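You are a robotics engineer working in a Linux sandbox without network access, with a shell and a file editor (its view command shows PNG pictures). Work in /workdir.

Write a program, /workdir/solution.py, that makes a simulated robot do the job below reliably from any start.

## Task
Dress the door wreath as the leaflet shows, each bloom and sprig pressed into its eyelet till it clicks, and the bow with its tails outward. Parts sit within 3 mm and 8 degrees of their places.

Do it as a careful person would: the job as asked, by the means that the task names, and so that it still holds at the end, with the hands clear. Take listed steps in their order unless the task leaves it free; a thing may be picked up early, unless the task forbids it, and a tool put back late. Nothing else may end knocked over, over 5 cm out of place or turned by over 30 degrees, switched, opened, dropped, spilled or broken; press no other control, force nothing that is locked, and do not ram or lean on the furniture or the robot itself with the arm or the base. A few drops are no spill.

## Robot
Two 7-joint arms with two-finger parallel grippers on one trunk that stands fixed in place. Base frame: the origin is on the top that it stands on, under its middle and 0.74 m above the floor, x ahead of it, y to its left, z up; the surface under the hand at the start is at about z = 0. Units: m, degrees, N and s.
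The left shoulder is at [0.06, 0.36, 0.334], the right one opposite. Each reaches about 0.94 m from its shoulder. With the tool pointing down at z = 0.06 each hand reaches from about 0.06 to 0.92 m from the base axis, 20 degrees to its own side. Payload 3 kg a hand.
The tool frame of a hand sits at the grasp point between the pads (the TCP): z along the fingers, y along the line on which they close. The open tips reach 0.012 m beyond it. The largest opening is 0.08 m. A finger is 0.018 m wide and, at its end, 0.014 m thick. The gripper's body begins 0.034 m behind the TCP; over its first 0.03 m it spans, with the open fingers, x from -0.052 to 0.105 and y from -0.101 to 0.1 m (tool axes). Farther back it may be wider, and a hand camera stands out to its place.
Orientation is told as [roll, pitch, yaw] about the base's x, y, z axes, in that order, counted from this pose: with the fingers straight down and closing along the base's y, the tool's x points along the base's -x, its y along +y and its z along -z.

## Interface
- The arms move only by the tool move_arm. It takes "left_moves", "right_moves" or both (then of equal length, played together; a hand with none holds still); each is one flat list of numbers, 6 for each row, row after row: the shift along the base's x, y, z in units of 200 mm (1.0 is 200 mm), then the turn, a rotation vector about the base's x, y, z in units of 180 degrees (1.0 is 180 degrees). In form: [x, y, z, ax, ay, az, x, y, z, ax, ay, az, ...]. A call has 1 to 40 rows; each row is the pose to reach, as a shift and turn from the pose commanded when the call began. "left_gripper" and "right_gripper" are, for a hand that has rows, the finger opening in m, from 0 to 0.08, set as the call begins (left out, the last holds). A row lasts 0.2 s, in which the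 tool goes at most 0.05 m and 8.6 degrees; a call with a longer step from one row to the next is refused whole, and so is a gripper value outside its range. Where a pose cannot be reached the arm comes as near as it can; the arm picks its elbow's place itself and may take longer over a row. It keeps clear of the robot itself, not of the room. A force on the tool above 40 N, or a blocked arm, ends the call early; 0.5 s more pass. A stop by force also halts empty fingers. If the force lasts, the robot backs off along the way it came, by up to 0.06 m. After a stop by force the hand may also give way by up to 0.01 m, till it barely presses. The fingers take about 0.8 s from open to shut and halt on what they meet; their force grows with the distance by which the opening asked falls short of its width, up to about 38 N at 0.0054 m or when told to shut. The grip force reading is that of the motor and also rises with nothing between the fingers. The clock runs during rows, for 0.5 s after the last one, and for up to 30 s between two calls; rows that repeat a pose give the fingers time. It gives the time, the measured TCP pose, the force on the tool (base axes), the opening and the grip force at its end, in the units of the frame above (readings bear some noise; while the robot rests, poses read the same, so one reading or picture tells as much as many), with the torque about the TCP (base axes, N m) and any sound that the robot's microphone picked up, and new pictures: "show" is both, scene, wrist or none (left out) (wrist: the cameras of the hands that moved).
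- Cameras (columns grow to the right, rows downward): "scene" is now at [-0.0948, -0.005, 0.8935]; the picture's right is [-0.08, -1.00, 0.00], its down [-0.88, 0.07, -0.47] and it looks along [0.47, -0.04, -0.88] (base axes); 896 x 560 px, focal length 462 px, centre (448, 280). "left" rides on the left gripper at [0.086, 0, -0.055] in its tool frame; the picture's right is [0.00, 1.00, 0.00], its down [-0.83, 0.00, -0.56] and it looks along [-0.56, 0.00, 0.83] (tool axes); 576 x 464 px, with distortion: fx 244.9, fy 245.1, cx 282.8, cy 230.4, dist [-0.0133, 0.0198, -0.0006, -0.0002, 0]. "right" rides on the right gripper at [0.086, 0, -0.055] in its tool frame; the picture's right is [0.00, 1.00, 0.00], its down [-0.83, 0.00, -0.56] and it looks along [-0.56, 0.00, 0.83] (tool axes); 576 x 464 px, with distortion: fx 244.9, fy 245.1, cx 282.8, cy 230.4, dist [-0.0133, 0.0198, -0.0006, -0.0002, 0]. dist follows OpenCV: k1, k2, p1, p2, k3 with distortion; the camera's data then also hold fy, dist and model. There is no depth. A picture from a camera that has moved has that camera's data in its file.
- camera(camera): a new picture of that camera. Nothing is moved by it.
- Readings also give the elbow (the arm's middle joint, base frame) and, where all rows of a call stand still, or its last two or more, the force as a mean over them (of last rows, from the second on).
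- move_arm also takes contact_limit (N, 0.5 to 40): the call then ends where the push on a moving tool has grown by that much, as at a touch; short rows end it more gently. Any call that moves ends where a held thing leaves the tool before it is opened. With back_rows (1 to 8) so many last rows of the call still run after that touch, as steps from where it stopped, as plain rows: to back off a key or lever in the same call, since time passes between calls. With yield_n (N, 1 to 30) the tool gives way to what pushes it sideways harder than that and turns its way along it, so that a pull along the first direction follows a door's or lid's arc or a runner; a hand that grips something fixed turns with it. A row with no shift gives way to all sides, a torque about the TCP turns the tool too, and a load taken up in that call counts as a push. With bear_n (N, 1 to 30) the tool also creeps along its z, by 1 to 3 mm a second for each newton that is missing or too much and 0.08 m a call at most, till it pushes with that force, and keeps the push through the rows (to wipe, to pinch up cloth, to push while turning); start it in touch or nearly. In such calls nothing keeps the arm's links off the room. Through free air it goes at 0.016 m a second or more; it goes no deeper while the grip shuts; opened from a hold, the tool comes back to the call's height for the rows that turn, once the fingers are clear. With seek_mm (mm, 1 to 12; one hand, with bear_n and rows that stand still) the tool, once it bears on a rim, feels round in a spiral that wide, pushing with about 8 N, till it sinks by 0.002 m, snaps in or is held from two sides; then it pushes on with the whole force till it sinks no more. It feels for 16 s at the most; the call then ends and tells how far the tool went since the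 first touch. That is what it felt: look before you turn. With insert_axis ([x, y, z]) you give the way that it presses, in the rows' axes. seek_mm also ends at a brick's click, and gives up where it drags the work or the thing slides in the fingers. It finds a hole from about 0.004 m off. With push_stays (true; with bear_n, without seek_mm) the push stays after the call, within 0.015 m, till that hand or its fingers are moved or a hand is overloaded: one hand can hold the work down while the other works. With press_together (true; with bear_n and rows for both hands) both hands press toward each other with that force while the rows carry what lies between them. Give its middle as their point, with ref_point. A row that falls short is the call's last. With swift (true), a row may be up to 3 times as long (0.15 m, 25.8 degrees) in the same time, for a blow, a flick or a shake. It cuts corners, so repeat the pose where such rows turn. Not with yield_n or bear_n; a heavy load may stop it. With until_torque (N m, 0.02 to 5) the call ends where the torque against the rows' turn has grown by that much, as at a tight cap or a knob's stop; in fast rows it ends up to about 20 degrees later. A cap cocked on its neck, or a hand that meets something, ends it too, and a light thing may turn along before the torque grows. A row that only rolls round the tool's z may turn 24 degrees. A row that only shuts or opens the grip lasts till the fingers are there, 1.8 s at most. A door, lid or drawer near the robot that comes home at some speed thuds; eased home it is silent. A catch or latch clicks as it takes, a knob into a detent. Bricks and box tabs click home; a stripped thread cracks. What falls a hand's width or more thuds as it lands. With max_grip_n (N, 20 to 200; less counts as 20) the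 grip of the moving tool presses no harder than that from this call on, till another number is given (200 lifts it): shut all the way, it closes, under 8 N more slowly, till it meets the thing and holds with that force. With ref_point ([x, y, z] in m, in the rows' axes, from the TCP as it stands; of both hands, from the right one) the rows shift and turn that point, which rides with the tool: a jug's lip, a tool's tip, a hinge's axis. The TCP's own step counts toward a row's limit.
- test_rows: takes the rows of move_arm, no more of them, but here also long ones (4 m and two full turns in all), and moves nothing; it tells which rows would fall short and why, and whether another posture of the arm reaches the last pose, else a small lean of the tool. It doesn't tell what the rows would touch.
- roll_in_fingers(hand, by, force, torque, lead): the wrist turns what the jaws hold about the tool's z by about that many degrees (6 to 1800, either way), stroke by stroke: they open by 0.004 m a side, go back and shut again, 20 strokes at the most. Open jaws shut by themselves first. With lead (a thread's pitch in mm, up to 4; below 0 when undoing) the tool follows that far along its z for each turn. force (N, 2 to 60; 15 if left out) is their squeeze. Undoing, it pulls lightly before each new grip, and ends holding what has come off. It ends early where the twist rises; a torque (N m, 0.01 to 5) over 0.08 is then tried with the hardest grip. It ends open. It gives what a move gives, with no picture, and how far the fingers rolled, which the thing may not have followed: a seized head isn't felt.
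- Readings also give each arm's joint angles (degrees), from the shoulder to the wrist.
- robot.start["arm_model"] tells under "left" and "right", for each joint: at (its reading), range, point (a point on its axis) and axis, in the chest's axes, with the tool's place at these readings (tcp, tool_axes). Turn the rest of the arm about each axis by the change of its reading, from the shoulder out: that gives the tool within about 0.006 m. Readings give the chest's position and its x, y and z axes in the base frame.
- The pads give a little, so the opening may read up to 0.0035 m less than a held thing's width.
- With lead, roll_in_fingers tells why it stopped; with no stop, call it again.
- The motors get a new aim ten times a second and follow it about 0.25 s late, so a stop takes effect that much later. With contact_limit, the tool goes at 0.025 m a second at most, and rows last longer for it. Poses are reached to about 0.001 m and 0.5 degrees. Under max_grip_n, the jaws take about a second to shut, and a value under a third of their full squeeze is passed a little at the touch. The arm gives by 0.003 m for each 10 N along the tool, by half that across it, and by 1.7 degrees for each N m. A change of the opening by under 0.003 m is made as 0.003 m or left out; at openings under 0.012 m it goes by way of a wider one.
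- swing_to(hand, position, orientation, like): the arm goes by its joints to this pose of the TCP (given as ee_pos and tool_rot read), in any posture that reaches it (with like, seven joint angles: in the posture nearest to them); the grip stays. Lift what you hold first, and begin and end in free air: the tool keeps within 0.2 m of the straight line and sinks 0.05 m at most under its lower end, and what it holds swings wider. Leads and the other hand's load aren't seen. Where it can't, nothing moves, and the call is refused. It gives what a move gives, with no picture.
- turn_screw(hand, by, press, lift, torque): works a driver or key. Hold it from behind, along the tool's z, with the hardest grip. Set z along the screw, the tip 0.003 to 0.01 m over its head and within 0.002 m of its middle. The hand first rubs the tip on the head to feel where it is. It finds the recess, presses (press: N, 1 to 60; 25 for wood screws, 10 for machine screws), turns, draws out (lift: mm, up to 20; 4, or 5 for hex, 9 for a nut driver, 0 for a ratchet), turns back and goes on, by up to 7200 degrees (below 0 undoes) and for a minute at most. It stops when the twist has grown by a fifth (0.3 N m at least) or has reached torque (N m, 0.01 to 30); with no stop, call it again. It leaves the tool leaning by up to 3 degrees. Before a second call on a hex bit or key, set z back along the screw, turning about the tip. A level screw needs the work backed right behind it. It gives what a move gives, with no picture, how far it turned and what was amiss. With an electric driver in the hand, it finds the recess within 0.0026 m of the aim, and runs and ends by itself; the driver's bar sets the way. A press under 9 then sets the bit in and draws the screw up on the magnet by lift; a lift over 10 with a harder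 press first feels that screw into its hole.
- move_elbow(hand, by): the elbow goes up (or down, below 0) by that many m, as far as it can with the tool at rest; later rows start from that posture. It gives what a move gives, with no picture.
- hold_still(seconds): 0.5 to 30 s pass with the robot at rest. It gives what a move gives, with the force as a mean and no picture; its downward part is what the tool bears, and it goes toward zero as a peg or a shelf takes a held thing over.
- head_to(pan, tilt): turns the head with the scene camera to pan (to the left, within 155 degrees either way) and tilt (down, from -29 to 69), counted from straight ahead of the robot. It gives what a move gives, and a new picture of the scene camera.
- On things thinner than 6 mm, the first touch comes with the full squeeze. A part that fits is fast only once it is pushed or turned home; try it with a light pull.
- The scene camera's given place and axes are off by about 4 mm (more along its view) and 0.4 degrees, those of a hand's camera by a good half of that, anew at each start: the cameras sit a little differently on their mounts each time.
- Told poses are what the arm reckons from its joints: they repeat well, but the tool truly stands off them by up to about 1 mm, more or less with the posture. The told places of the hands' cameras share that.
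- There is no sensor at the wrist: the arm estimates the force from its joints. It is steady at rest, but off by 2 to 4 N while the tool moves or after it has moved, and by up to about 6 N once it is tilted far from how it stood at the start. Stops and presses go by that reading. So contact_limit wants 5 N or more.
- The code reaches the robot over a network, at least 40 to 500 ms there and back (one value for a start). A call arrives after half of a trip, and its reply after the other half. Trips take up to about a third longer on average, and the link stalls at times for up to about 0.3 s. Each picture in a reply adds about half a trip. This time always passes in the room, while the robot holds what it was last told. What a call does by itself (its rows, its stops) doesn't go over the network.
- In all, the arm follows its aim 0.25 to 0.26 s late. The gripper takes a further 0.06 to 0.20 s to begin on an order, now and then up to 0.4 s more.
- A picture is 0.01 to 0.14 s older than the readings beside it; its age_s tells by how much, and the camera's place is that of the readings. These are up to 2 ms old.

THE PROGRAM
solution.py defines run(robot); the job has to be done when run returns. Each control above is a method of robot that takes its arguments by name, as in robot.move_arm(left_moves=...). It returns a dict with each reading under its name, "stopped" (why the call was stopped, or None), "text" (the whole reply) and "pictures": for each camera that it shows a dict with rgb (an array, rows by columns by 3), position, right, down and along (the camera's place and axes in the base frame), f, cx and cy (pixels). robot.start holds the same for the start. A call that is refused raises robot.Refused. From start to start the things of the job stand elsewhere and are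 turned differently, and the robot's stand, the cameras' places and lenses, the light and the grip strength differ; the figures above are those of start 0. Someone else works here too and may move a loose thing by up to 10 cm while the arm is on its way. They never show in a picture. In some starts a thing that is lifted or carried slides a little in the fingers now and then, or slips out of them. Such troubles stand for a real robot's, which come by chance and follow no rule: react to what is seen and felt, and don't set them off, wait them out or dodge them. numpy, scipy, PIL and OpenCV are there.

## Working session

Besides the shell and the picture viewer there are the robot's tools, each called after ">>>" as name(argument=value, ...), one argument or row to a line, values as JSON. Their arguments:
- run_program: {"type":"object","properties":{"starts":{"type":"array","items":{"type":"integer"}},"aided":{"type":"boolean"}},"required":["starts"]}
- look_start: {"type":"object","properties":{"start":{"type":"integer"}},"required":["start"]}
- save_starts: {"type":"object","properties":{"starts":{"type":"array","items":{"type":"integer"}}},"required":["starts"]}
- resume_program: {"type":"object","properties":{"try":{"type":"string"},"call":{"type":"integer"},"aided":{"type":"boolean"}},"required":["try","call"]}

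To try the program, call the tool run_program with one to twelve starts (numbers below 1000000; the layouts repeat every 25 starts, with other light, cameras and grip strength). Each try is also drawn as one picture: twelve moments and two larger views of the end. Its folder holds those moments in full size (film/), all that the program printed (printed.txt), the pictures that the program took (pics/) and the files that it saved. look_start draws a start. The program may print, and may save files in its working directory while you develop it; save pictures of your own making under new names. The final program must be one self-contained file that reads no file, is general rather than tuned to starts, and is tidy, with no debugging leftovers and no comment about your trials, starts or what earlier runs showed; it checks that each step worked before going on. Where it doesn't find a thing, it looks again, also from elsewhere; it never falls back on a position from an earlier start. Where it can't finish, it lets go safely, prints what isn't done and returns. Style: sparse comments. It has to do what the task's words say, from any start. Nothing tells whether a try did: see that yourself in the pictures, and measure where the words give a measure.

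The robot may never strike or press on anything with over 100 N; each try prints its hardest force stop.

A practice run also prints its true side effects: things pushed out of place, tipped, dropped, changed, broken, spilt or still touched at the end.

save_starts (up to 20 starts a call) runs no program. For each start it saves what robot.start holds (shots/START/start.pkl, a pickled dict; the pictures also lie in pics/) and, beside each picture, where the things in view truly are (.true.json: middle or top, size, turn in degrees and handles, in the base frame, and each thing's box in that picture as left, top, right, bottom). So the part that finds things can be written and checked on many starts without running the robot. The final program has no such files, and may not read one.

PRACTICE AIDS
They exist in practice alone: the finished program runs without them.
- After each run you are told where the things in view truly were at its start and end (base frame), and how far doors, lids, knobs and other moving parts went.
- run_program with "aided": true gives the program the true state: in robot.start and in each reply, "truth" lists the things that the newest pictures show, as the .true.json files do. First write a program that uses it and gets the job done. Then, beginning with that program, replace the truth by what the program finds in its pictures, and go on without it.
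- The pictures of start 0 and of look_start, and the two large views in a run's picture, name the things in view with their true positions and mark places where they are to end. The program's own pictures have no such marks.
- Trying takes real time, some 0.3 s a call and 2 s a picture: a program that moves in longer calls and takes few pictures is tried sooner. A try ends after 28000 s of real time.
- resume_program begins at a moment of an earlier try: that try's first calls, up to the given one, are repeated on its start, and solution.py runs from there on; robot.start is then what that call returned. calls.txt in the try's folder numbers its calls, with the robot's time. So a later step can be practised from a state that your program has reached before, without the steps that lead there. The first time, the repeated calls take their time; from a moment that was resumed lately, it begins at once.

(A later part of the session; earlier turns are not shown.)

>>> run_program(
  starts=[150,151,152,153,156,157,158,159,160,162,164,167],
)

```text
start 150: the program ran to its end; ended at 916 s after 499 calls; force stops 0; side effects: none; picture: runs/042_start150/film.png
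truly, at the start (base frame, m): wreath ring middle [0.337, 0.011, 0.01], turned -91.0 degrees; leaf sprig middle [0.342, 0.468, 0.018], turned -111.0 degrees; wreath rose middle [0.259, -0.181, 0.027], turned -90.0 degrees; pompom flower middle [0.33, -0.325, 0.025], turned -90.0 degrees; wreath rose middle [0.259, 0.227, 0.027], turned -90.0 degrees; leaf sprig middle [0.403, 0.299, 0.025], turned -90.0 degrees; wreath rose middle [0.33, -0.253, 0.027], turned -90.0 degrees; pompom flower middle [0.259, 0.299, 0.025], turned -90.0 degrees; wreath rose middle [0.403, 0.371, 0.027], turned -90.0 degrees; leaf sprig middle [0.264, -0.423, 0.018], turned -143.0 degrees; wreath rose middle [0.161, 0.269, 0.021], turned 74.0 degrees; pompom flower middle [0.331, 0.227, 0.025], turned -90.0 degrees; wreath rose middle [0.186, -0.301, 0.021], turned 152.0 degrees; leaf sprig middle [0.402, -0.254, 0.025], turned -90.0 degrees; wreath rose middle [0.331, 0.299, 0.027], turned -90.0 degrees; pompom flower middle [0.176, -0.225, 0.019], turned 13.0 degrees
truly, at the end (base frame, m): wreath ring middle [0.339, 0.01, 0.01], turned -90.0 degrees; leaf sprig middle [0.372, -0.105, 0.027], turned -79.0 degrees; wreath rose middle [0.257, 0.098, 0.029], turned -6.0 degrees; pompom flower middle [0.435, 0.07, 0.027], turned -121.0 degrees; wreath rose middle [0.33, -0.104, 0.029], turned -62.0 degrees; leaf sprig middle [0.225, -0.053, 0.027], turned -123.0 degrees; wreath rose middle [0.33, 0.124, 0.029], turned -160.0 degrees; pompom flower middle [0.435, -0.051, 0.027], turned 145.0 degrees; wreath rose middle [0.257, -0.079, 0.029], turned -169.0 degrees; leaf sprig middle [0.372, 0.124, 0.027], turned -109.0 degrees; wreath rose middle [0.441, 0.029, 0.029], turned 49.0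 degrees; pompom flower middle [0.289, 0.125, 0.027], turned -94.0 degrees; wreath rose middle [0.403, -0.077, 0.029], turned 150.0 degrees; leaf sprig middle [0.225, 0.072, 0.027], turned -90.0 degrees; wreath rose middle [0.403, 0.097, 0.029], turned 135.0 degrees; pompom flower middle [0.289, -0.106, 0.027], turned -92.0 degrees

start 151: the program ran to its end; ended at 753 s after 425 calls; force stops 0; side effects: none; picture: runs/042_start151/film.png
truly, at the start (base frame, m): wreath ring middle [0.353, -0.165, 0.01], turned -90.0 degrees; leaf sprig middle [0.334, 0.182, 0.025], turned -86.0 degrees; wreath rose middle [0.257, -0.378, 0.027], turned -90.0 degrees; pompom flower middle [0.329, -0.522, 0.025], turned -90.0 degrees; wreath rose middle [0.271, 0.034, 0.027], turned -86.0 degrees; leaf sprig middle [0.41, 0.114, 0.025], turned -86.0 degrees; wreath rose middle [0.329, -0.45, 0.027], turned -90.0 degrees; pompom flower middle [0.18, 0.16, 0.019], turned 38.0 degrees; wreath rose middle [0.406, 0.186, 0.027], turned -86.0 degrees; leaf sprig middle [0.329, -0.378, 0.025], turned -90.0 degrees; wreath rose middle [0.135, 0.071, 0.021], turned -49.0 degrees; pompom flower middle [0.343, 0.038, 0.025], turned -86.0 degrees; wreath rose middle [0.257, -0.522, 0.027], turned -90.0 degrees; leaf sprig middle [0.436, -0.556, 0.024], turned 17.0 degrees; wreath rose middle [0.338, 0.11, 0.027], turned -86.0 degrees; wreath rose middle [0.401, -0.378, 0.027], turned -90.0 degrees
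truly, at the end (base frame, m): wreath ring middle [0.357, -0.167, 0.01], turned -90.0 degrees; leaf sprig middle [0.391, -0.282, 0.027], turned -125.0 degrees; wreath rose middle [0.276, -0.256, 0.029], turned -124.0 degrees; pompom flower middle [0.453, -0.106, 0.027], turned -113.0 degrees; wreath rose middle [0.35, -0.281, 0.029], turned -176.0 degrees; leaf sprig middle [0.244, -0.231, 0.027], turned -166.0 degrees; wreath rose middle [0.422, -0.254, 0.029], turned 31.0 degrees; pompom flower middle [0.307, -0.053, 0.027], turned 63.0 degrees; wreath rose middle [0.46, -0.186, 0.029], turned -45.0 degrees; leaf sprig middle [0.243, -0.105, 0.027], turned -86.0 degrees; wreath rose middle [0.46, -0.147, 0.029], turned 173.0 degrees; pompom flower middle [0.308, -0.283, 0.027], turned -25.0 degrees; wreath rose middle [0.348, -0.053, 0.029], turned -123.0 degrees; leaf sprig middle [0.39, -0.053, 0.027], turned 78.0 degrees; wreath rose middle [0.421, -0.08, 0.029], turned -40.0 degrees; pompom flower middle [0.454, -0.227, 0.027], turned -167.0 degrees

start 152: the program ran to its end; ended at 767 s after 426 calls; force stops 0; side effects: none; picture: runs/042_start152/film.png
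truly, at the start (base frame, m): wreath ring middle [0.295, -0.179, 0.01], turned -90.0 degrees; leaf sprig middle [0.331, 0.159, 0.025], turned -89.0 degrees; wreath rose middle [0.263, -0.387, 0.027], turned -90.0 degrees; pompom flower middle [0.334, -0.532, 0.025], turned -90.0 degrees; wreath rose middle [0.26, 0.014, 0.027], turned -89.0 degrees; leaf sprig middle [0.404, 0.087, 0.025], turned -89.0 degrees; wreath rose middle [0.335, -0.46, 0.027], turned -90.0 degrees; pompom flower middle [0.15, 0.073, 0.019], turned -135.0 degrees; wreath rose middle [0.403, 0.159, 0.027], turned -89.0 degrees; leaf sprig middle [0.335, -0.388, 0.025], turned -90.0 degrees; wreath rose middle [0.184, 0.151, 0.021], turned -82.0 degrees; pompom flower middle [0.332, 0.015, 0.025], turned -89.0 degrees; wreath rose middle [0.262, -0.531, 0.027], turned -90.0 degrees; leaf sprig middle [0.407, -0.46, 0.025], turned -90.0 degrees; wreath rose middle [0.332, 0.087, 0.027], turned -89.0 degrees; wreath rose middle [0.407, -0.388, 0.027], turned -90.0 degrees
truly, at the end (base frame, m): wreath ring middle [0.295, -0.177, 0.01], turned -90.0 degrees; leaf sprig middle [0.328, -0.063, 0.027], turned -154.0 degrees; wreath rose middle [0.213, -0.089, 0.029], turned -76.0 degrees; pompom flower middle [0.245, -0.062, 0.027], turned 45.0 degrees; wreath rose middle [0.286, -0.063, 0.029], turned -173.0 degrees; leaf sprig middle [0.181, -0.114, 0.027], turned 110.0 degrees; wreath rose middle [0.287, -0.291, 0.029], turned -104.0 degrees; pompom flower middle [0.391, -0.116, 0.027], turned 146.0 degrees; wreath rose middle [0.398, -0.157, 0.029], turned -103.0 degrees; leaf sprig middle [0.328, -0.291, 0.027], turned -34.0 degrees; wreath rose middle [0.398, -0.197, 0.029], turned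 -145.0 degrees; pompom flower middle [0.245, -0.292, 0.027], turned 52.0 degrees; wreath rose middle [0.359, -0.264, 0.029], turned 98.0 degrees; leaf sprig middle [0.181, -0.24, 0.027], turned 90.0 degrees; wreath rose middle [0.359, -0.09, 0.029], turned -47.0 degrees; pompom flower middle [0.391, -0.237, 0.027], turned 82.0 degrees

start 153: the program ran to its end; ended at 763 s after 440 calls; force stops 0; side effects: none; picture: runs/042_start153/film.png
truly, at the start (base frame, m): wreath ring middle [0.34, -0.082, 0.01], turned -95.0 degrees; leaf sprig middle [0.329, 0.272, 0.025], turned -90.0 degrees; wreath rose middle [0.262, -0.285, 0.027], turned -92.0 degrees; pompom flower middle [0.328, -0.432, 0.025], turned -92.0 degrees; wreath rose middle [0.257, 0.128, 0.027], turned -90.0 degrees; leaf sprig middle [0.401, 0.2, 0.025], turned -90.0 degrees; wreath rose middle [0.331, -0.36, 0.027], turned -92.0 degrees; pompom flower middle [0.105, 0.223, 0.019], turned 51.0 degrees; wreath rose middle [0.401, 0.272, 0.027], turned -90.0 degrees; leaf sprig middle [0.334, -0.288, 0.025], turned -92.0 degrees; wreath rose middle [0.257, 0.272, 0.027], turned -90.0 degrees; pompom flower middle [0.329, 0.128, 0.025], turned -90.0 degrees; leaf sprig middle [0.403, -0.363, 0.025], turned -92.0 degrees; wreath rose middle [0.329, 0.2, 0.027], turned -90.0 degrees; pompom flower middle [0.259, -0.357, 0.025], turned -92.0 degrees; wreath rose middle [0.406, -0.291, 0.027], turned -92.0 degrees
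truly, at the end (base frame, m): wreath ring middle [0.344, -0.084, 0.01], turned -95.0 degrees; leaf sprig middle [0.236, -0.011, 0.027], turned -39.0 degrees; wreath rose middle [0.255, -0.165, 0.029], turned -21.0 degrees; pompom flower middle [0.445, -0.032, 0.027], turned 100.0 degrees; wreath rose middle [0.346, 0.03, 0.029], turned -81.0 degrees; leaf sprig middle [0.387, 0.027, 0.027], turned 153.0 degrees; wreath rose middle [0.401, -0.176, 0.029], turned 166.0 degrees; pompom flower middle [0.435, -0.152, 0.027], turned 27.0 degrees; wreath rose middle [0.445, -0.112, 0.029], turned -115.0 degrees; leaf sprig middle [0.225, -0.137, 0.027], turned -159.0 degrees; wreath rose middle [0.448, -0.073, 0.029], turned -161.0 degrees; pompom flower middle [0.304, 0.035, 0.027], turned -93.0 degrees; wreath rose middle [0.416, -0.003, 0.029], turned 40.0 degrees; leaf sprig middle [0.367, -0.201, 0.027], turned 10.0 degrees; wreath rose middle [0.326, -0.197, 0.029], turned -157.0 degrees; pompom flower middle [0.284, -0.194, 0.027], turned 4.0 degrees

start 156: the program ran to its end; ended at 1025 s after 552 calls; force stops 0; side effects: none; picture: runs/042_start156/film.png
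truly, at the start (base frame, m): wreath ring middle [0.356, -0.176, 0.01], turned -97.0 degrees; leaf sprig middle [0.329, 0.172, 0.025], turned -90.0 degrees; wreath rose middle [0.271, -0.381, 0.027], turned -93.0 degrees; pompom flower middle [0.336, -0.528, 0.025], turned -93.0 degrees; wreath rose middle [0.257, 0.028, 0.027], turned -90.0 degrees; leaf sprig middle [0.401, 0.1, 0.025], turned -90.0 degrees; wreath rose middle [0.339, -0.457, 0.027], turned -93.0 degrees; pompom flower middle [0.089, 0.059, 0.019], turned -118.0 degrees; wreath rose middle [0.401, 0.172, 0.027], turned -90.0 degrees; leaf sprig middle [0.343, -0.385, 0.025], turned -93.0 degrees; wreath rose middle [0.208, 0.169, 0.021], turned -179.0 degrees; pompom flower middle [0.329, 0.028, 0.025], turned -90.0 degrees; leaf sprig middle [0.411, -0.46, 0.025], turned -93.0 degrees; wreath rose middle [0.329, 0.1, 0.027], turned -90.0 degrees; wreath rose middle [0.415, -0.388, 0.027], turned -93.0 degrees; wreath bow middle [0.519, 0.162, 0.02], turned -116.0 degrees
truly, at the end (base frame, m): wreath ring middle [0.36, -0.179, 0.01], turned -96.0 degrees; leaf sprig middle [0.404, -0.069, 0.027], turned -57.0 degrees; wreath rose middle [0.27, -0.259, 0.029], turned -128.0 degrees; pompom flower middle [0.322, -0.059, 0.027], turned -8.0 degrees; wreath rose middle [0.363, -0.065, 0.029], turned -98.0 degrees; leaf sprig middle [0.253, -0.105, 0.027], turned 113.0 degrees; wreath rose middle [0.415, -0.272, 0.029], turned 18.0 degrees; pompom flower middle [0.462, -0.129, 0.027], turned -29.0 degrees; wreath rose middle [0.288, -0.083, 0.029], turned -139.0 degrees; leaf sprig middle [0.381, -0.296, 0.027], turned 161.0 degrees; wreath rose middle [0.46, -0.209, 0.029], turned -20.0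 degrees; pompom flower middle [0.299, -0.289, 0.027], turned -161.0 degrees; wreath rose middle [0.432, -0.099, 0.029], turned 63.0 degrees; leaf sprig middle [0.24, -0.23, 0.027], turned 106.0 degrees; wreath rose middle [0.34, -0.292, 0.029], turned -59.0 degrees; pompom flower middle [0.449, -0.249, 0.027], turned 78.0 degrees
Setback: stopped (right hand): the held thing left the tool; the commanded pose is now the measured one
Setback: stopped (left hand): the held thing left the tool; the commanded pose is now the measured one
Setback: the pompom is not where it was seen
Setback: the pompom is not where it was seen
Setback: the pompom is not where it was seen

start 157: the program ran to its end; ended at 740 s after 420 calls; force stops 0; side effects: none; picture: runs/042_start157/film.png
truly, at the start (base frame, m): wreath ring middle [0.362, -0.18, 0.01], turned -86.0 degrees; leaf sprig middle [0.336, 0.179, 0.025], turned -88.0 degrees; wreath rose middle [0.257, -0.378, 0.027], turned -90.0 degrees; pompom flower middle [0.329, -0.522, 0.025], turned -90.0 degrees; wreath rose middle [0.27, 0.032, 0.027], turned -88.0 degrees; leaf sprig middle [0.411, 0.11, 0.025], turned -88.0 degrees; wreath rose middle [0.329, -0.45, 0.027], turned -90.0 degrees; pompom flower middle [0.148, 0.075, 0.019], turned 64.0 degrees; wreath rose middle [0.408, 0.182, 0.027], turned -88.0 degrees; leaf sprig middle [0.329, -0.378, 0.025], turned -90.0 degrees; wreath rose middle [0.147, 0.141, 0.021], turned 90.0 degrees; pompom flower middle [0.342, 0.035, 0.025], turned -88.0 degrees; wreath rose middle [0.257, -0.522, 0.027], turned -90.0 degrees; leaf sprig middle [0.401, -0.45, 0.025], turned -90.0 degrees; wreath rose middle [0.339, 0.107, 0.027], turned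 -88.0 degrees; wreath rose middle [0.401, -0.378, 0.027], turned -90.0 degrees
truly, at the end (base frame, m): wreath ring middle [0.362, -0.182, 0.01], turned -87.0 degrees; leaf sprig middle [0.401, -0.294, 0.027], turned -170.0 degrees; wreath rose middle [0.466, -0.196, 0.029], turned -4.0 degrees; pompom flower middle [0.307, -0.07, 0.027], turned -55.0 degrees; wreath rose middle [0.348, -0.069, 0.029], turned -123.0 degrees; leaf sprig middle [0.252, -0.251, 0.027], turned -61.0 degrees; wreath rose middle [0.431, -0.266, 0.029], turned 3.0 degrees; pompom flower middle [0.462, -0.237, 0.027], turned 93.0 degrees; wreath rose middle [0.286, -0.275, 0.029], turned 178.0 degrees; leaf sprig middle [0.245, -0.125, 0.027], turned -167.0 degrees; wreath rose middle [0.464, -0.157, 0.029], turned 45.0 degrees; pompom flower middle [0.319, -0.3, 0.027], turned -64.0 degrees; wreath rose middle [0.422, -0.092, 0.029], turned -148.0 degrees; leaf sprig middle [0.389, -0.066, 0.027], turned -125.0 degrees; wreath rose middle [0.36, -0.296, 0.029], turned -91.0 degrees; pompom flower middle [0.455, -0.116, 0.027], turned -165.0 degrees

start 158: the program ran to its end; ended at 728 s after 414 calls; force stops 0; side effects: none; picture: runs/042_start158/film.png
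truly, at the start (base frame, m): wreath ring middle [0.362, -0.172, 0.01], turned -90.0 degrees; leaf sprig middle [0.339, 0.187, 0.025], turned -89.0 degrees; wreath rose middle [0.257, -0.378, 0.027], turned -90.0 degrees; pompom flower middle [0.329, -0.522, 0.025], turned -90.0 degrees; wreath rose middle [0.269, 0.042, 0.027], turned -89.0 degrees; leaf sprig middle [0.412, 0.116, 0.025], turned -89.0 degrees; wreath rose middle [0.329, -0.45, 0.027], turned -90.0 degrees; pompom flower middle [0.17, 0.059, 0.019], turned -14.0 degrees; wreath rose middle [0.411, 0.188, 0.027], turned -89.0 degrees; leaf sprig middle [0.329, -0.378, 0.025], turned -90.0 degrees; wreath rose middle [0.092, 0.098, 0.021], turned 86.0 degrees; pompom flower middle [0.341, 0.043, 0.025], turned -89.0 degrees; wreath rose middle [0.257, -0.522, 0.027], turned -90.0 degrees; leaf sprig middle [0.401, -0.45, 0.025], turned -90.0 degrees; wreath rose middle [0.34, 0.115, 0.027], turned -89.0 degrees; wreath rose middle [0.401, -0.378, 0.027], turned -90.0 degrees
truly, at the end (base frame, m): wreath ring middle [0.366, -0.172, 0.01], turned -91.0 degrees; leaf sprig middle [0.397, -0.287, 0.027], turned -103.0 degrees; wreath rose middle [0.283, -0.259, 0.029], turned -130.0 degrees; pompom flower middle [0.463, -0.113, 0.027], turned -92.0 degrees; wreath rose middle [0.429, -0.26, 0.029], turned -100.0 degrees; leaf sprig middle [0.401, -0.058, 0.027], turned 25.0 degrees; wreath rose middle [0.36, -0.058, 0.029], turned -5.0 degrees; pompom flower middle [0.318, -0.056, 0.027], turned 55.0 degrees; wreath rose middle [0.469, -0.154, 0.029], turned -99.0 degrees; leaf sprig middle [0.253, -0.108, 0.027], turned -168.0 degrees; wreath rose middle [0.286, -0.082, 0.029], turned 29.0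 degrees; pompom flower middle [0.314, -0.287, 0.027], turned -23.0 degrees; wreath rose middle [0.432, -0.086, 0.029], turned 143.0 degrees; leaf sprig middle [0.251, -0.233, 0.027], turned 55.0 degrees; wreath rose middle [0.356, -0.286, 0.029], turned -126.0 degrees; pompom flower middle [0.461, -0.234, 0.027], turned -139.0 degrees

start 159: the program ran to its end; ended at 946 s after 504 calls; force stops 0; side effects: none; picture: runs/042_start159/film.png
truly, at the start (base frame, m): wreath ring middle [0.35, 0.011, 0.01], turned -90.0 degrees; leaf sprig middle [0.348, 0.412, 0.013], turned -14.0 degrees; wreath rose middle [0.257, -0.178, 0.027], turned -90.0 degrees; pompom flower middle [0.329, -0.322, 0.025], turned -90.0 degrees; wreath rose middle [0.254, 0.227, 0.027], turned -93.0 degrees; leaf sprig middle [0.401, 0.291, 0.025], turned -93.0 degrees; wreath rose middle [0.329, -0.25, 0.027], turned -90.0 degrees; pompom flower middle [0.18, 0.331, 0.014], turned -109.0 degrees; wreath rose middle [0.404, 0.363, 0.027], turned -93.0 degrees; leaf sprig middle [0.329, -0.178, 0.025], turned -90.0 degrees; wreath rose middle [0.261, 0.37, 0.027], turned -93.0 degrees; pompom flower middle [0.325, 0.223, 0.025], turned -93.0 degrees; wreath rose middle [0.257, -0.322, 0.027], turned -90.0 degrees; leaf sprig middle [0.401, -0.25, 0.025], turned -90.0 degrees; wreath rose middle [0.329, 0.295, 0.027], turned -93.0 degrees; pompom flower middle [0.183, -0.23, 0.019], turned 140.0 degrees
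truly, at the end (base frame, m): wreath ring middle [0.346, 0.01, 0.01], turned -91.0 degrees; leaf sprig middle [0.377, -0.105, 0.027], turned 117.0 degrees; wreath rose middle [0.448, -0.012, 0.029], turned -156.0 degrees; pompom flower middle [0.443, 0.069, 0.027], turned -50.0 degrees; wreath rose middle [0.339, 0.124, 0.029], turned 161.0 degrees; leaf sprig middle [0.381, 0.123, 0.027], turned -163.0 degrees; wreath rose middle [0.336, -0.104, 0.029], turned -133.0 degrees; pompom flower middle [0.441, -0.052, 0.027], turned -142.0 degrees; wreath rose middle [0.266, 0.099, 0.029], turned -147.0 degrees; leaf sprig middle [0.233, 0.074, 0.027], turned -75.0 degrees; wreath rose middle [0.449, 0.028, 0.029], turned 162.0 degrees; pompom flower middle [0.298, 0.126, 0.027], turned -96.0 degrees; wreath rose middle [0.412, 0.096, 0.029], turned -117.0 degrees; leaf sprig middle [0.231, -0.051, 0.027], turned 79.0 degrees; wreath rose middle [0.409, -0.078, 0.029], turned -50.0 degrees; pompom flower middle [0.294, -0.105, 0.027], turned 59.0 degrees
Setback: the sprig is not in the fingers

start 160: the program ran to its end; ended at 732 s after 421 calls; force stops 0; side effects: none; picture: runs/042_start160/film.png
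truly, at the start (base frame, m): wreath ring middle [0.313, -0.17, 0.01], turned -93.0 degrees; leaf sprig middle [0.329, 0.172, 0.025], turned -90.0 degrees; wreath rose middle [0.257, -0.378, 0.027], turned -90.0 degrees; pompom flower middle [0.329, -0.522, 0.025], turned -90.0 degrees; wreath rose middle [0.257, 0.028, 0.027], turned -90.0 degrees; leaf sprig middle [0.401, 0.1, 0.025], turned -90.0 degrees; wreath rose middle [0.329, -0.45, 0.027], turned -90.0 degrees; pompom flower middle [0.177, 0.054, 0.019], turned 63.0 degrees; wreath rose middle [0.401, 0.172, 0.027], turned -90.0 degrees; leaf sprig middle [0.329, -0.378, 0.025], turned -90.0 degrees; wreath rose middle [0.067, 0.149, 0.021], turned 136.0 degrees; pompom flower middle [0.329, 0.028, 0.025], turned -90.0 degrees; wreath rose middle [0.257, -0.522, 0.027], turned -90.0 degrees; leaf sprig middle [0.431, -0.569, 0.013], turned 17.0 degrees; wreath rose middle [0.329, 0.1, 0.027], turned -90.0 degrees; wreath rose middle [0.401, -0.378, 0.027], turned -90.0 degrees
truly, at the end (base frame, m): wreath ring middle [0.312, -0.168, 0.01], turned -94.0 degrees; leaf sprig middle [0.194, -0.222, 0.027], turned 129.0 degrees; wreath rose middle [0.413, -0.196, 0.029], turned -6.0 degrees; pompom flower middle [0.404, -0.236, 0.027], turned -6.0 degrees; wreath rose middle [0.37, -0.26, 0.029], turned -144.0 degrees; leaf sprig middle [0.204, -0.096, 0.027], turned -81.0 degrees; wreath rose middle [0.313, -0.054, 0.029], turned -46.0 degrees; pompom flower middle [0.413, -0.115, 0.027], turned -172.0 degrees; wreath rose middle [0.238, -0.074, 0.029], turned -126.0 degrees; leaf sprig middle [0.337, -0.285, 0.027], turned 149.0 degrees; wreath rose middle [0.416, -0.156, 0.029], turned 102.0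 degrees; pompom flower middle [0.272, -0.05, 0.027], turned -136.0 degrees; wreath rose middle [0.383, -0.086, 0.029], turned 154.0 degrees; leaf sprig middle [0.354, -0.057, 0.027], turned 172.0 degrees; wreath rose middle [0.295, -0.281, 0.029], turned -11.0 degrees; pompom flower middle [0.254, -0.279, 0.027], turned -22.0 degrees

start 162: the program ran to its end; ended at 782 s after 394 calls; force stops 0; side effects: none; picture: runs/042_start162/film.png
truly, at the start (base frame, m): wreath ring middle [0.354, 0.03, 0.01], turned -88.0 degrees; leaf sprig middle [0.342, 0.372, 0.025], turned -93.0 degrees; wreath rose middle [0.268, -0.179, 0.027], turned -92.0 degrees; pompom flower middle [0.334, -0.326, 0.025], turned -92.0 degrees; wreath rose middle [0.263, 0.232, 0.027], turned -93.0 degrees; leaf sprig middle [0.411, 0.296, 0.025], turned -93.0 degrees; wreath rose middle [0.337, -0.254, 0.027], turned -92.0 degrees; pompom flower middle [0.267, 0.304, 0.025], turned -93.0 degrees; wreath rose middle [0.414, 0.368, 0.027], turned -93.0 degrees; leaf sprig middle [0.34, -0.182, 0.025], turned -92.0 degrees; wreath rose middle [0.27, 0.376, 0.027], turned -93.0 degrees; pompom flower middle [0.335, 0.228, 0.025], turned -93.0 degrees; wreath rose middle [0.262, -0.323, 0.027], turned -92.0 degrees; leaf sprig middle [0.409, -0.257, 0.025], turned -92.0 degrees; wreath rose middle [0.339, 0.3, 0.027], turned -93.0 degrees; pompom flower middle [0.184, -0.228, 0.019], turned -63.0 degrees
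truly, at the end (base frame, m): wreath ring middle [0.355, 0.029, 0.01], turned -88.0 degrees; leaf sprig middle [0.391, -0.084, 0.027], turned -115.0 degrees; wreath rose middle [0.458, 0.013, 0.029], turned -159.0 degrees; pompom flower middle [0.449, 0.093, 0.027], turned -141.0 degrees; wreath rose middle [0.35, -0.085, 0.029], turned -88.0 degrees; leaf sprig middle [0.239, 0.089, 0.027], turned -54.0 degrees; wreath rose middle [0.343, 0.143, 0.029], turned -124.0 degrees; pompom flower middle [0.302, 0.143, 0.027], turned 126.0 degrees; wreath rose middle [0.457, 0.052, 0.029], turned -83.0 degrees; leaf sprig middle [0.384, 0.145, 0.027], turned 45.0 degrees; wreath rose middle [0.271, 0.115, 0.029], turned -40.0 degrees; pompom flower middle [0.309, -0.087, 0.027], turned -70.0 degrees; wreath rose middle [0.422, -0.056, 0.029], turned -15.0 degrees; leaf sprig middle [0.243, -0.037, 0.027], turned 27.0 degrees; wreath rose middle [0.417, 0.118, 0.029], turned -165.0 degrees; pompom flower middle [0.453, -0.029, 0.027], turned -24.0 degrees

start 164: the program ran to its end; ended at 828 s after 476 calls; force stops 0; side effects: none; picture: runs/042_start164/film.png
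truly, at the start (base frame, m): wreath ring middle [0.365, -0.085, 0.01], turned -92.0 degrees; leaf sprig middle [0.336, 0.323, 0.013], turned -18.0 degrees; wreath rose middle [0.268, -0.284, 0.027], turned -90.0 degrees; pompom flower middle [0.34, -0.428, 0.025], turned -90.0 degrees; wreath rose middle [0.257, 0.128, 0.027], turned -90.0 degrees; leaf sprig middle [0.401, 0.2, 0.025], turned -90.0 degrees; wreath rose middle [0.34, -0.356, 0.027], turned -90.0 degrees; pompom flower middle [0.257, 0.2, 0.025], turned -90.0 degrees; wreath rose middle [0.401, 0.272, 0.027], turned -90.0 degrees; leaf sprig middle [0.34, -0.284, 0.025], turned -90.0 degrees; wreath rose middle [0.11, 0.198, 0.021], turned -76.0 degrees; pompom flower middle [0.329, 0.128, 0.025], turned -90.0 degrees; wreath rose middle [0.268, -0.428, 0.027], turned -90.0 degrees; leaf sprig middle [0.412, -0.356, 0.025], turned -90.0 degrees; wreath rose middle [0.329, 0.2, 0.027], turned -90.0 degrees; pompom flower middle [0.176, -0.304, 0.019], turned 62.0 degrees
truly, at the end (base frame, m): wreath ring middle [0.36, -0.089, 0.01], turned -92.0 degrees; leaf sprig middle [0.248, -0.023, 0.027], turned 151.0 degrees; wreath rose middle [0.275, -0.175, 0.029], turned 11.0 degrees; pompom flower middle [0.458, -0.032, 0.027], turned -78.0 degrees; wreath rose middle [0.348, -0.203, 0.029], turned -6.0 degrees; leaf sprig middle [0.396, 0.024, 0.027], turned -85.0 degrees; wreath rose middle [0.421, -0.178, 0.029], turned -122.0 degrees; pompom flower middle [0.454, -0.153, 0.027], turned -111.0 degrees; wreath rose middle [0.462, -0.112, 0.029], turned -164.0 degrees; leaf sprig middle [0.244, -0.149, 0.027], turned -162.0 degrees; wreath rose middle [0.281, 0.002, 0.029], turned -148.0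 degrees; pompom flower middle [0.306, -0.203, 0.027], turned -109.0 degrees; wreath rose middle [0.355, 0.025, 0.029], turned -171.0 degrees; leaf sprig middle [0.389, -0.205, 0.027], turned -111.0 degrees; wreath rose middle [0.427, -0.005, 0.029], turned -136.0 degrees; pompom flower middle [0.313, 0.027, 0.027], turned 92.0 degrees
Setback: the red rose is not in the fingers

start 167: the program ran to its end; ended at 1393 s after 669 calls; force stops 1, the hardest at 40 N; side effects: none; picture: runs/042_start167/film.png
truly, at the start (base frame, m): wreath ring middle [0.359, 0.027, 0.01], turned -86.0 degrees; leaf sprig middle [0.345, 0.474, 0.018], turned 71.0 degrees; wreath rose middle [0.257, -0.178, 0.027], turned -90.0 degrees; pompom flower middle [0.329, -0.322, 0.025], turned -90.0 degrees; wreath rose middle [0.272, 0.227, 0.027], turned -86.0 degrees; leaf sprig middle [0.411, 0.308, 0.025], turned -86.0 degrees; wreath rose middle [0.329, -0.25, 0.027], turned -90.0 degrees; pompom flower middle [0.267, 0.299, 0.025], turned -86.0 degrees; wreath rose middle [0.406, 0.38, 0.027], turned -86.0 degrees; leaf sprig middle [0.329, -0.178, 0.025], turned -90.0 degrees; wreath rose middle [0.166, 0.292, 0.021], turned -74.0 degrees; pompom flower middle [0.344, 0.231, 0.025], turned -86.0 degrees; wreath rose middle [0.173, -0.221, 0.021], turned 103.0 degrees; leaf sprig middle [0.401, -0.25, 0.025], turned -90.0 degrees; wreath rose middle [0.339, 0.303, 0.027], turned -86.0 degrees; pompom flower middle [0.257, -0.25, 0.025], turned -90.0 degrees
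truly, at the end (base frame, m): wreath ring middle [0.355, 0.038, 0.01], turned -86.0 degrees; leaf sprig middle [0.38, 0.155, 0.027], turned -79.0 degrees; wreath rose middle [0.268, 0.12, 0.029], turned 41.0 degrees; pompom flower middle [0.456, -0.015, 0.027], turned 2.0 degrees; wreath rose middle [0.339, 0.151, 0.029], turned -53.0 degrees; leaf sprig middle [0.237, 0.093, 0.027], turned 52.0 degrees; wreath rose middle [0.413, 0.129, 0.029], turned -138.0 degrees; pompom flower middle [0.297, 0.15, 0.027], turned -14.0 degrees; wreath rose middle [0.281, -0.056, 0.029], turned -105.0 degrees; leaf sprig middle [0.246, -0.033, 0.027], turned -143.0 degrees; wreath rose middle [0.456, 0.065, 0.029], turned -152.0 degrees; pompom flower middle [0.447, 0.106, 0.027], turned -128.0 degrees; wreath rose middle [0.355, -0.076, 0.029], turned -134.0 degrees; leaf sprig middle [0.397, -0.073, 0.027], turned -92.0 degrees; wreath rose middle [0.426, -0.043, 0.029], turned -74.0 degrees; pompom flower middle [0.314, -0.08, 0.027], turned -176.0 degrees
Setback: the sprig is not in the fingers
Setback: the ring is not where it was
solution.py:1049: UserWarning: Gimbal lock detected. Setting third angle to zero since it is not possible to uniquely determine all angles.
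  self.arms.travel(self.space(hand), joints)
Setback: no clear way for the right arm
Setback: the pompom is not where it was seen
Setback: no clear way for the right arm
```

```bash
cd /workdir && cat ends.py && python ends.py 042 && ls runs/042_start167 && cat runs/042_start167/printed.txt
```

```text
import sys,glob,cv2,numpy as np
run=int(sys.argv[1]); tiles=[]
for d in sorted(glob.glob('runs/%03d_start*'%run)):
    im=cv2.imread(sorted(glob.glob(d+'/film/*.png'))[-1])
    f=im.astype(float); red=(f[...,2]>2.2*f[...,1])&(f[...,2]>70); red[:150]=0; red[:,:130]=0
    ys,xs=np.nonzero(red); cx,cy=int((np.percentile(xs,2)+np.percentile(xs,98))/2),int((np.percentile(ys,2)+np.percentile(ys,98))/2)
    t=cv2.resize(im[cy-55:cy+55,cx-55:cx+55],(330,330),interpolation=cv2.INTER_LANCZOS4)
    cv2.putText(t,d.split('start')[1],(140,170),0,.7,(255,255,255),2); tiles.append(t)
while len(tiles)%4: tiles.append(tiles[0]*0)
cv2.imwrite('v/a.png',np.vstack([np.hstack(tiles[i:i+4]) for i in range(0,len(tiles),4)]))
calls.txt
film
film.png
pics
printed.txt
solution.py
Setback: the sprig is not in the fingers
Setback: the ring is not where it was
solution.py:1049: UserWarning: Gimbal lock detected. Setting third angle to zero since it is not possible to uniquely determine all angles.
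  self.arms.travel(self.space(hand), joints)
Setback: no clear way for the right arm
Setback: the pompom is not where it was seen
Setback: no clear way for the right arm
```

View /workdir/runs/042_start167/film.png

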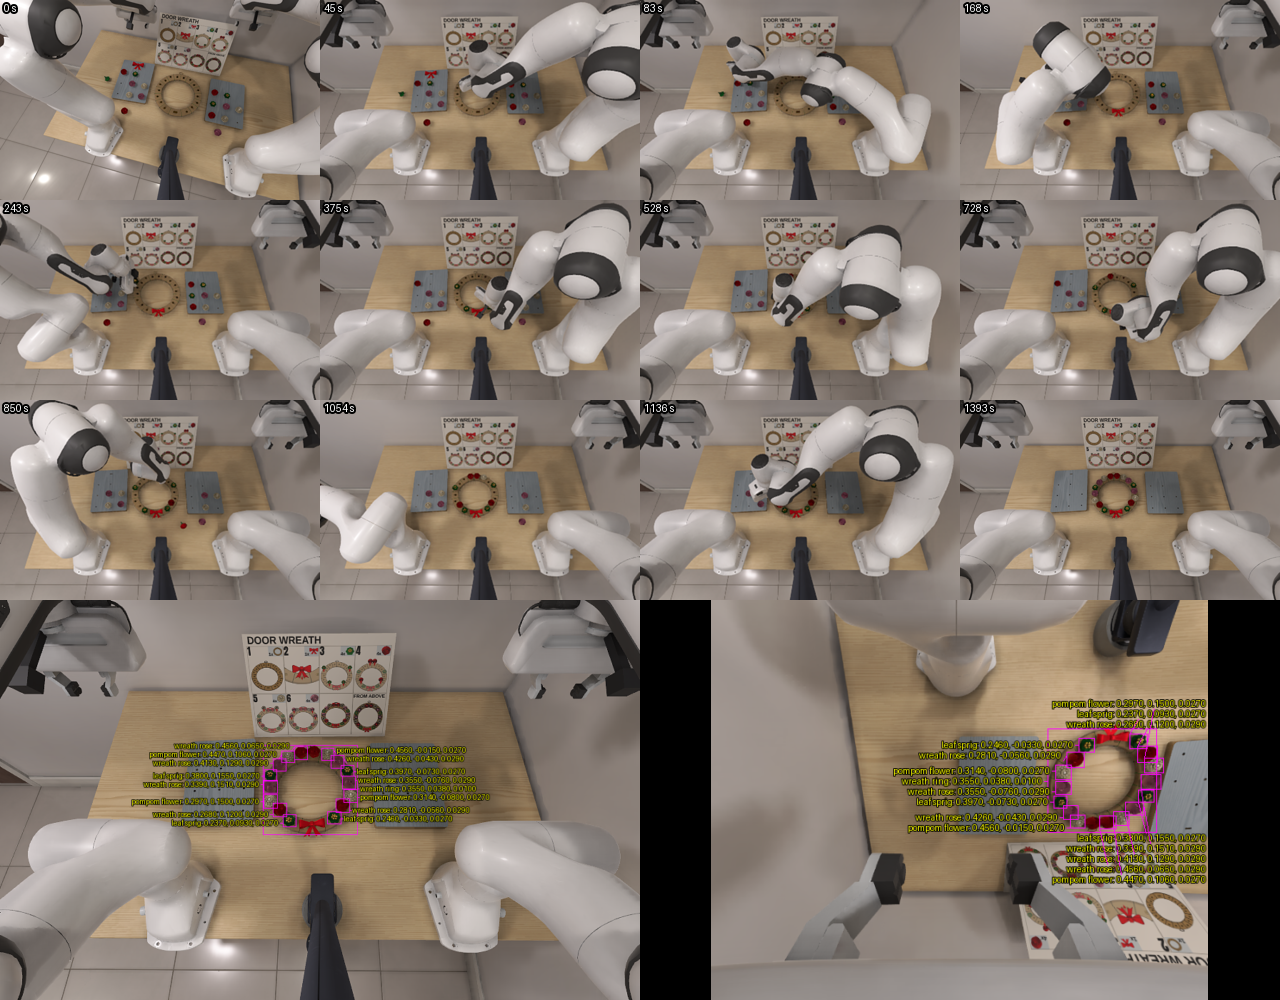

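View /workdir/v/a.png

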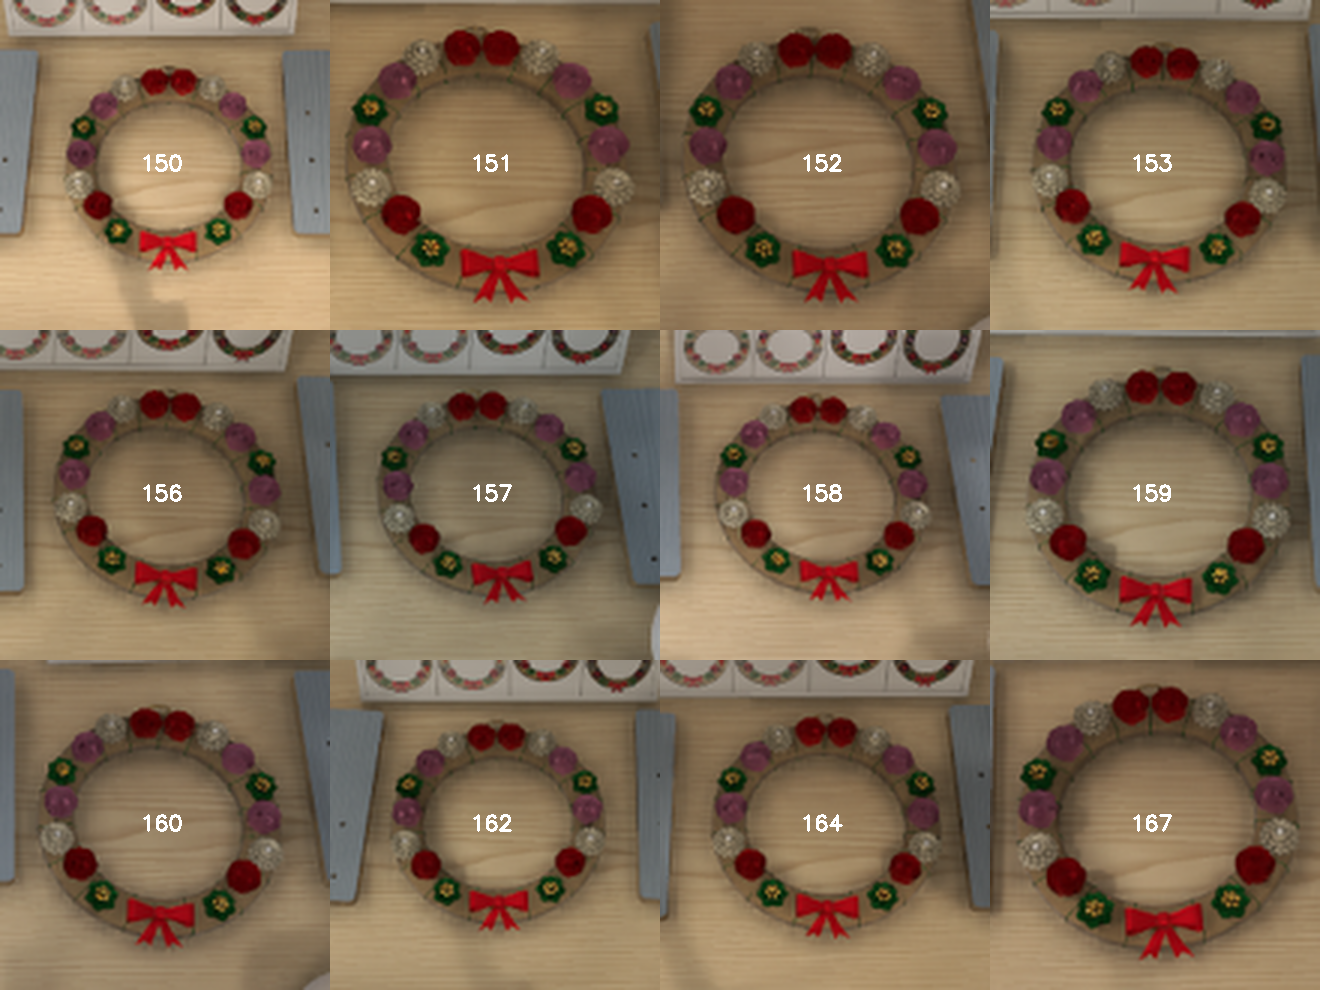

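```bash
cd /workdir && grep -n -iE "stopped|force on|left the tool" runs/042_start167/calls.txt | cut -c1-260 | head -20; echo; head -c 600 runs/042_start167/calls.txt; echo; grep -n -iE "stopped|left the tool" runs/042_start156/calls.txt | cut -c1-260 | head
```

```text
1 1.4 s head_to
2 3.4 s move_arm
3 5.4 s swing_to
4 8.0 s move_arm
5 10.1 s swing_to
6 11.4 s head_to
7 12.6 s move_arm
8 20.4 s swing_to
9 21.4 s move_arm
10 27.6 s swing_to
11 28.6 s move_arm
12 32.7 s swing_to
13 33.7 s move_arm
14 36.9 s swing_to
15 40.2 s swing_to
16 41.3 s move_arm
17 45.3 s swing_to
18 46.4 s move_arm
19 52.5 s swing_to
20 53.6 s move_arm
21 60.8 s swing_to
22 61.8 s move_arm
23 66.1 s swing_to
24 67.2 s move_arm
25 71.7 s swing_to
26 73.3 s move_arm
27 75.4 s test_rows
28 76.7 s move_arm
29 80.0 s test_rows
30 82.6 s move_arm
31 84.5 s move_arm
32 85.9 s move_arm
33 87
```

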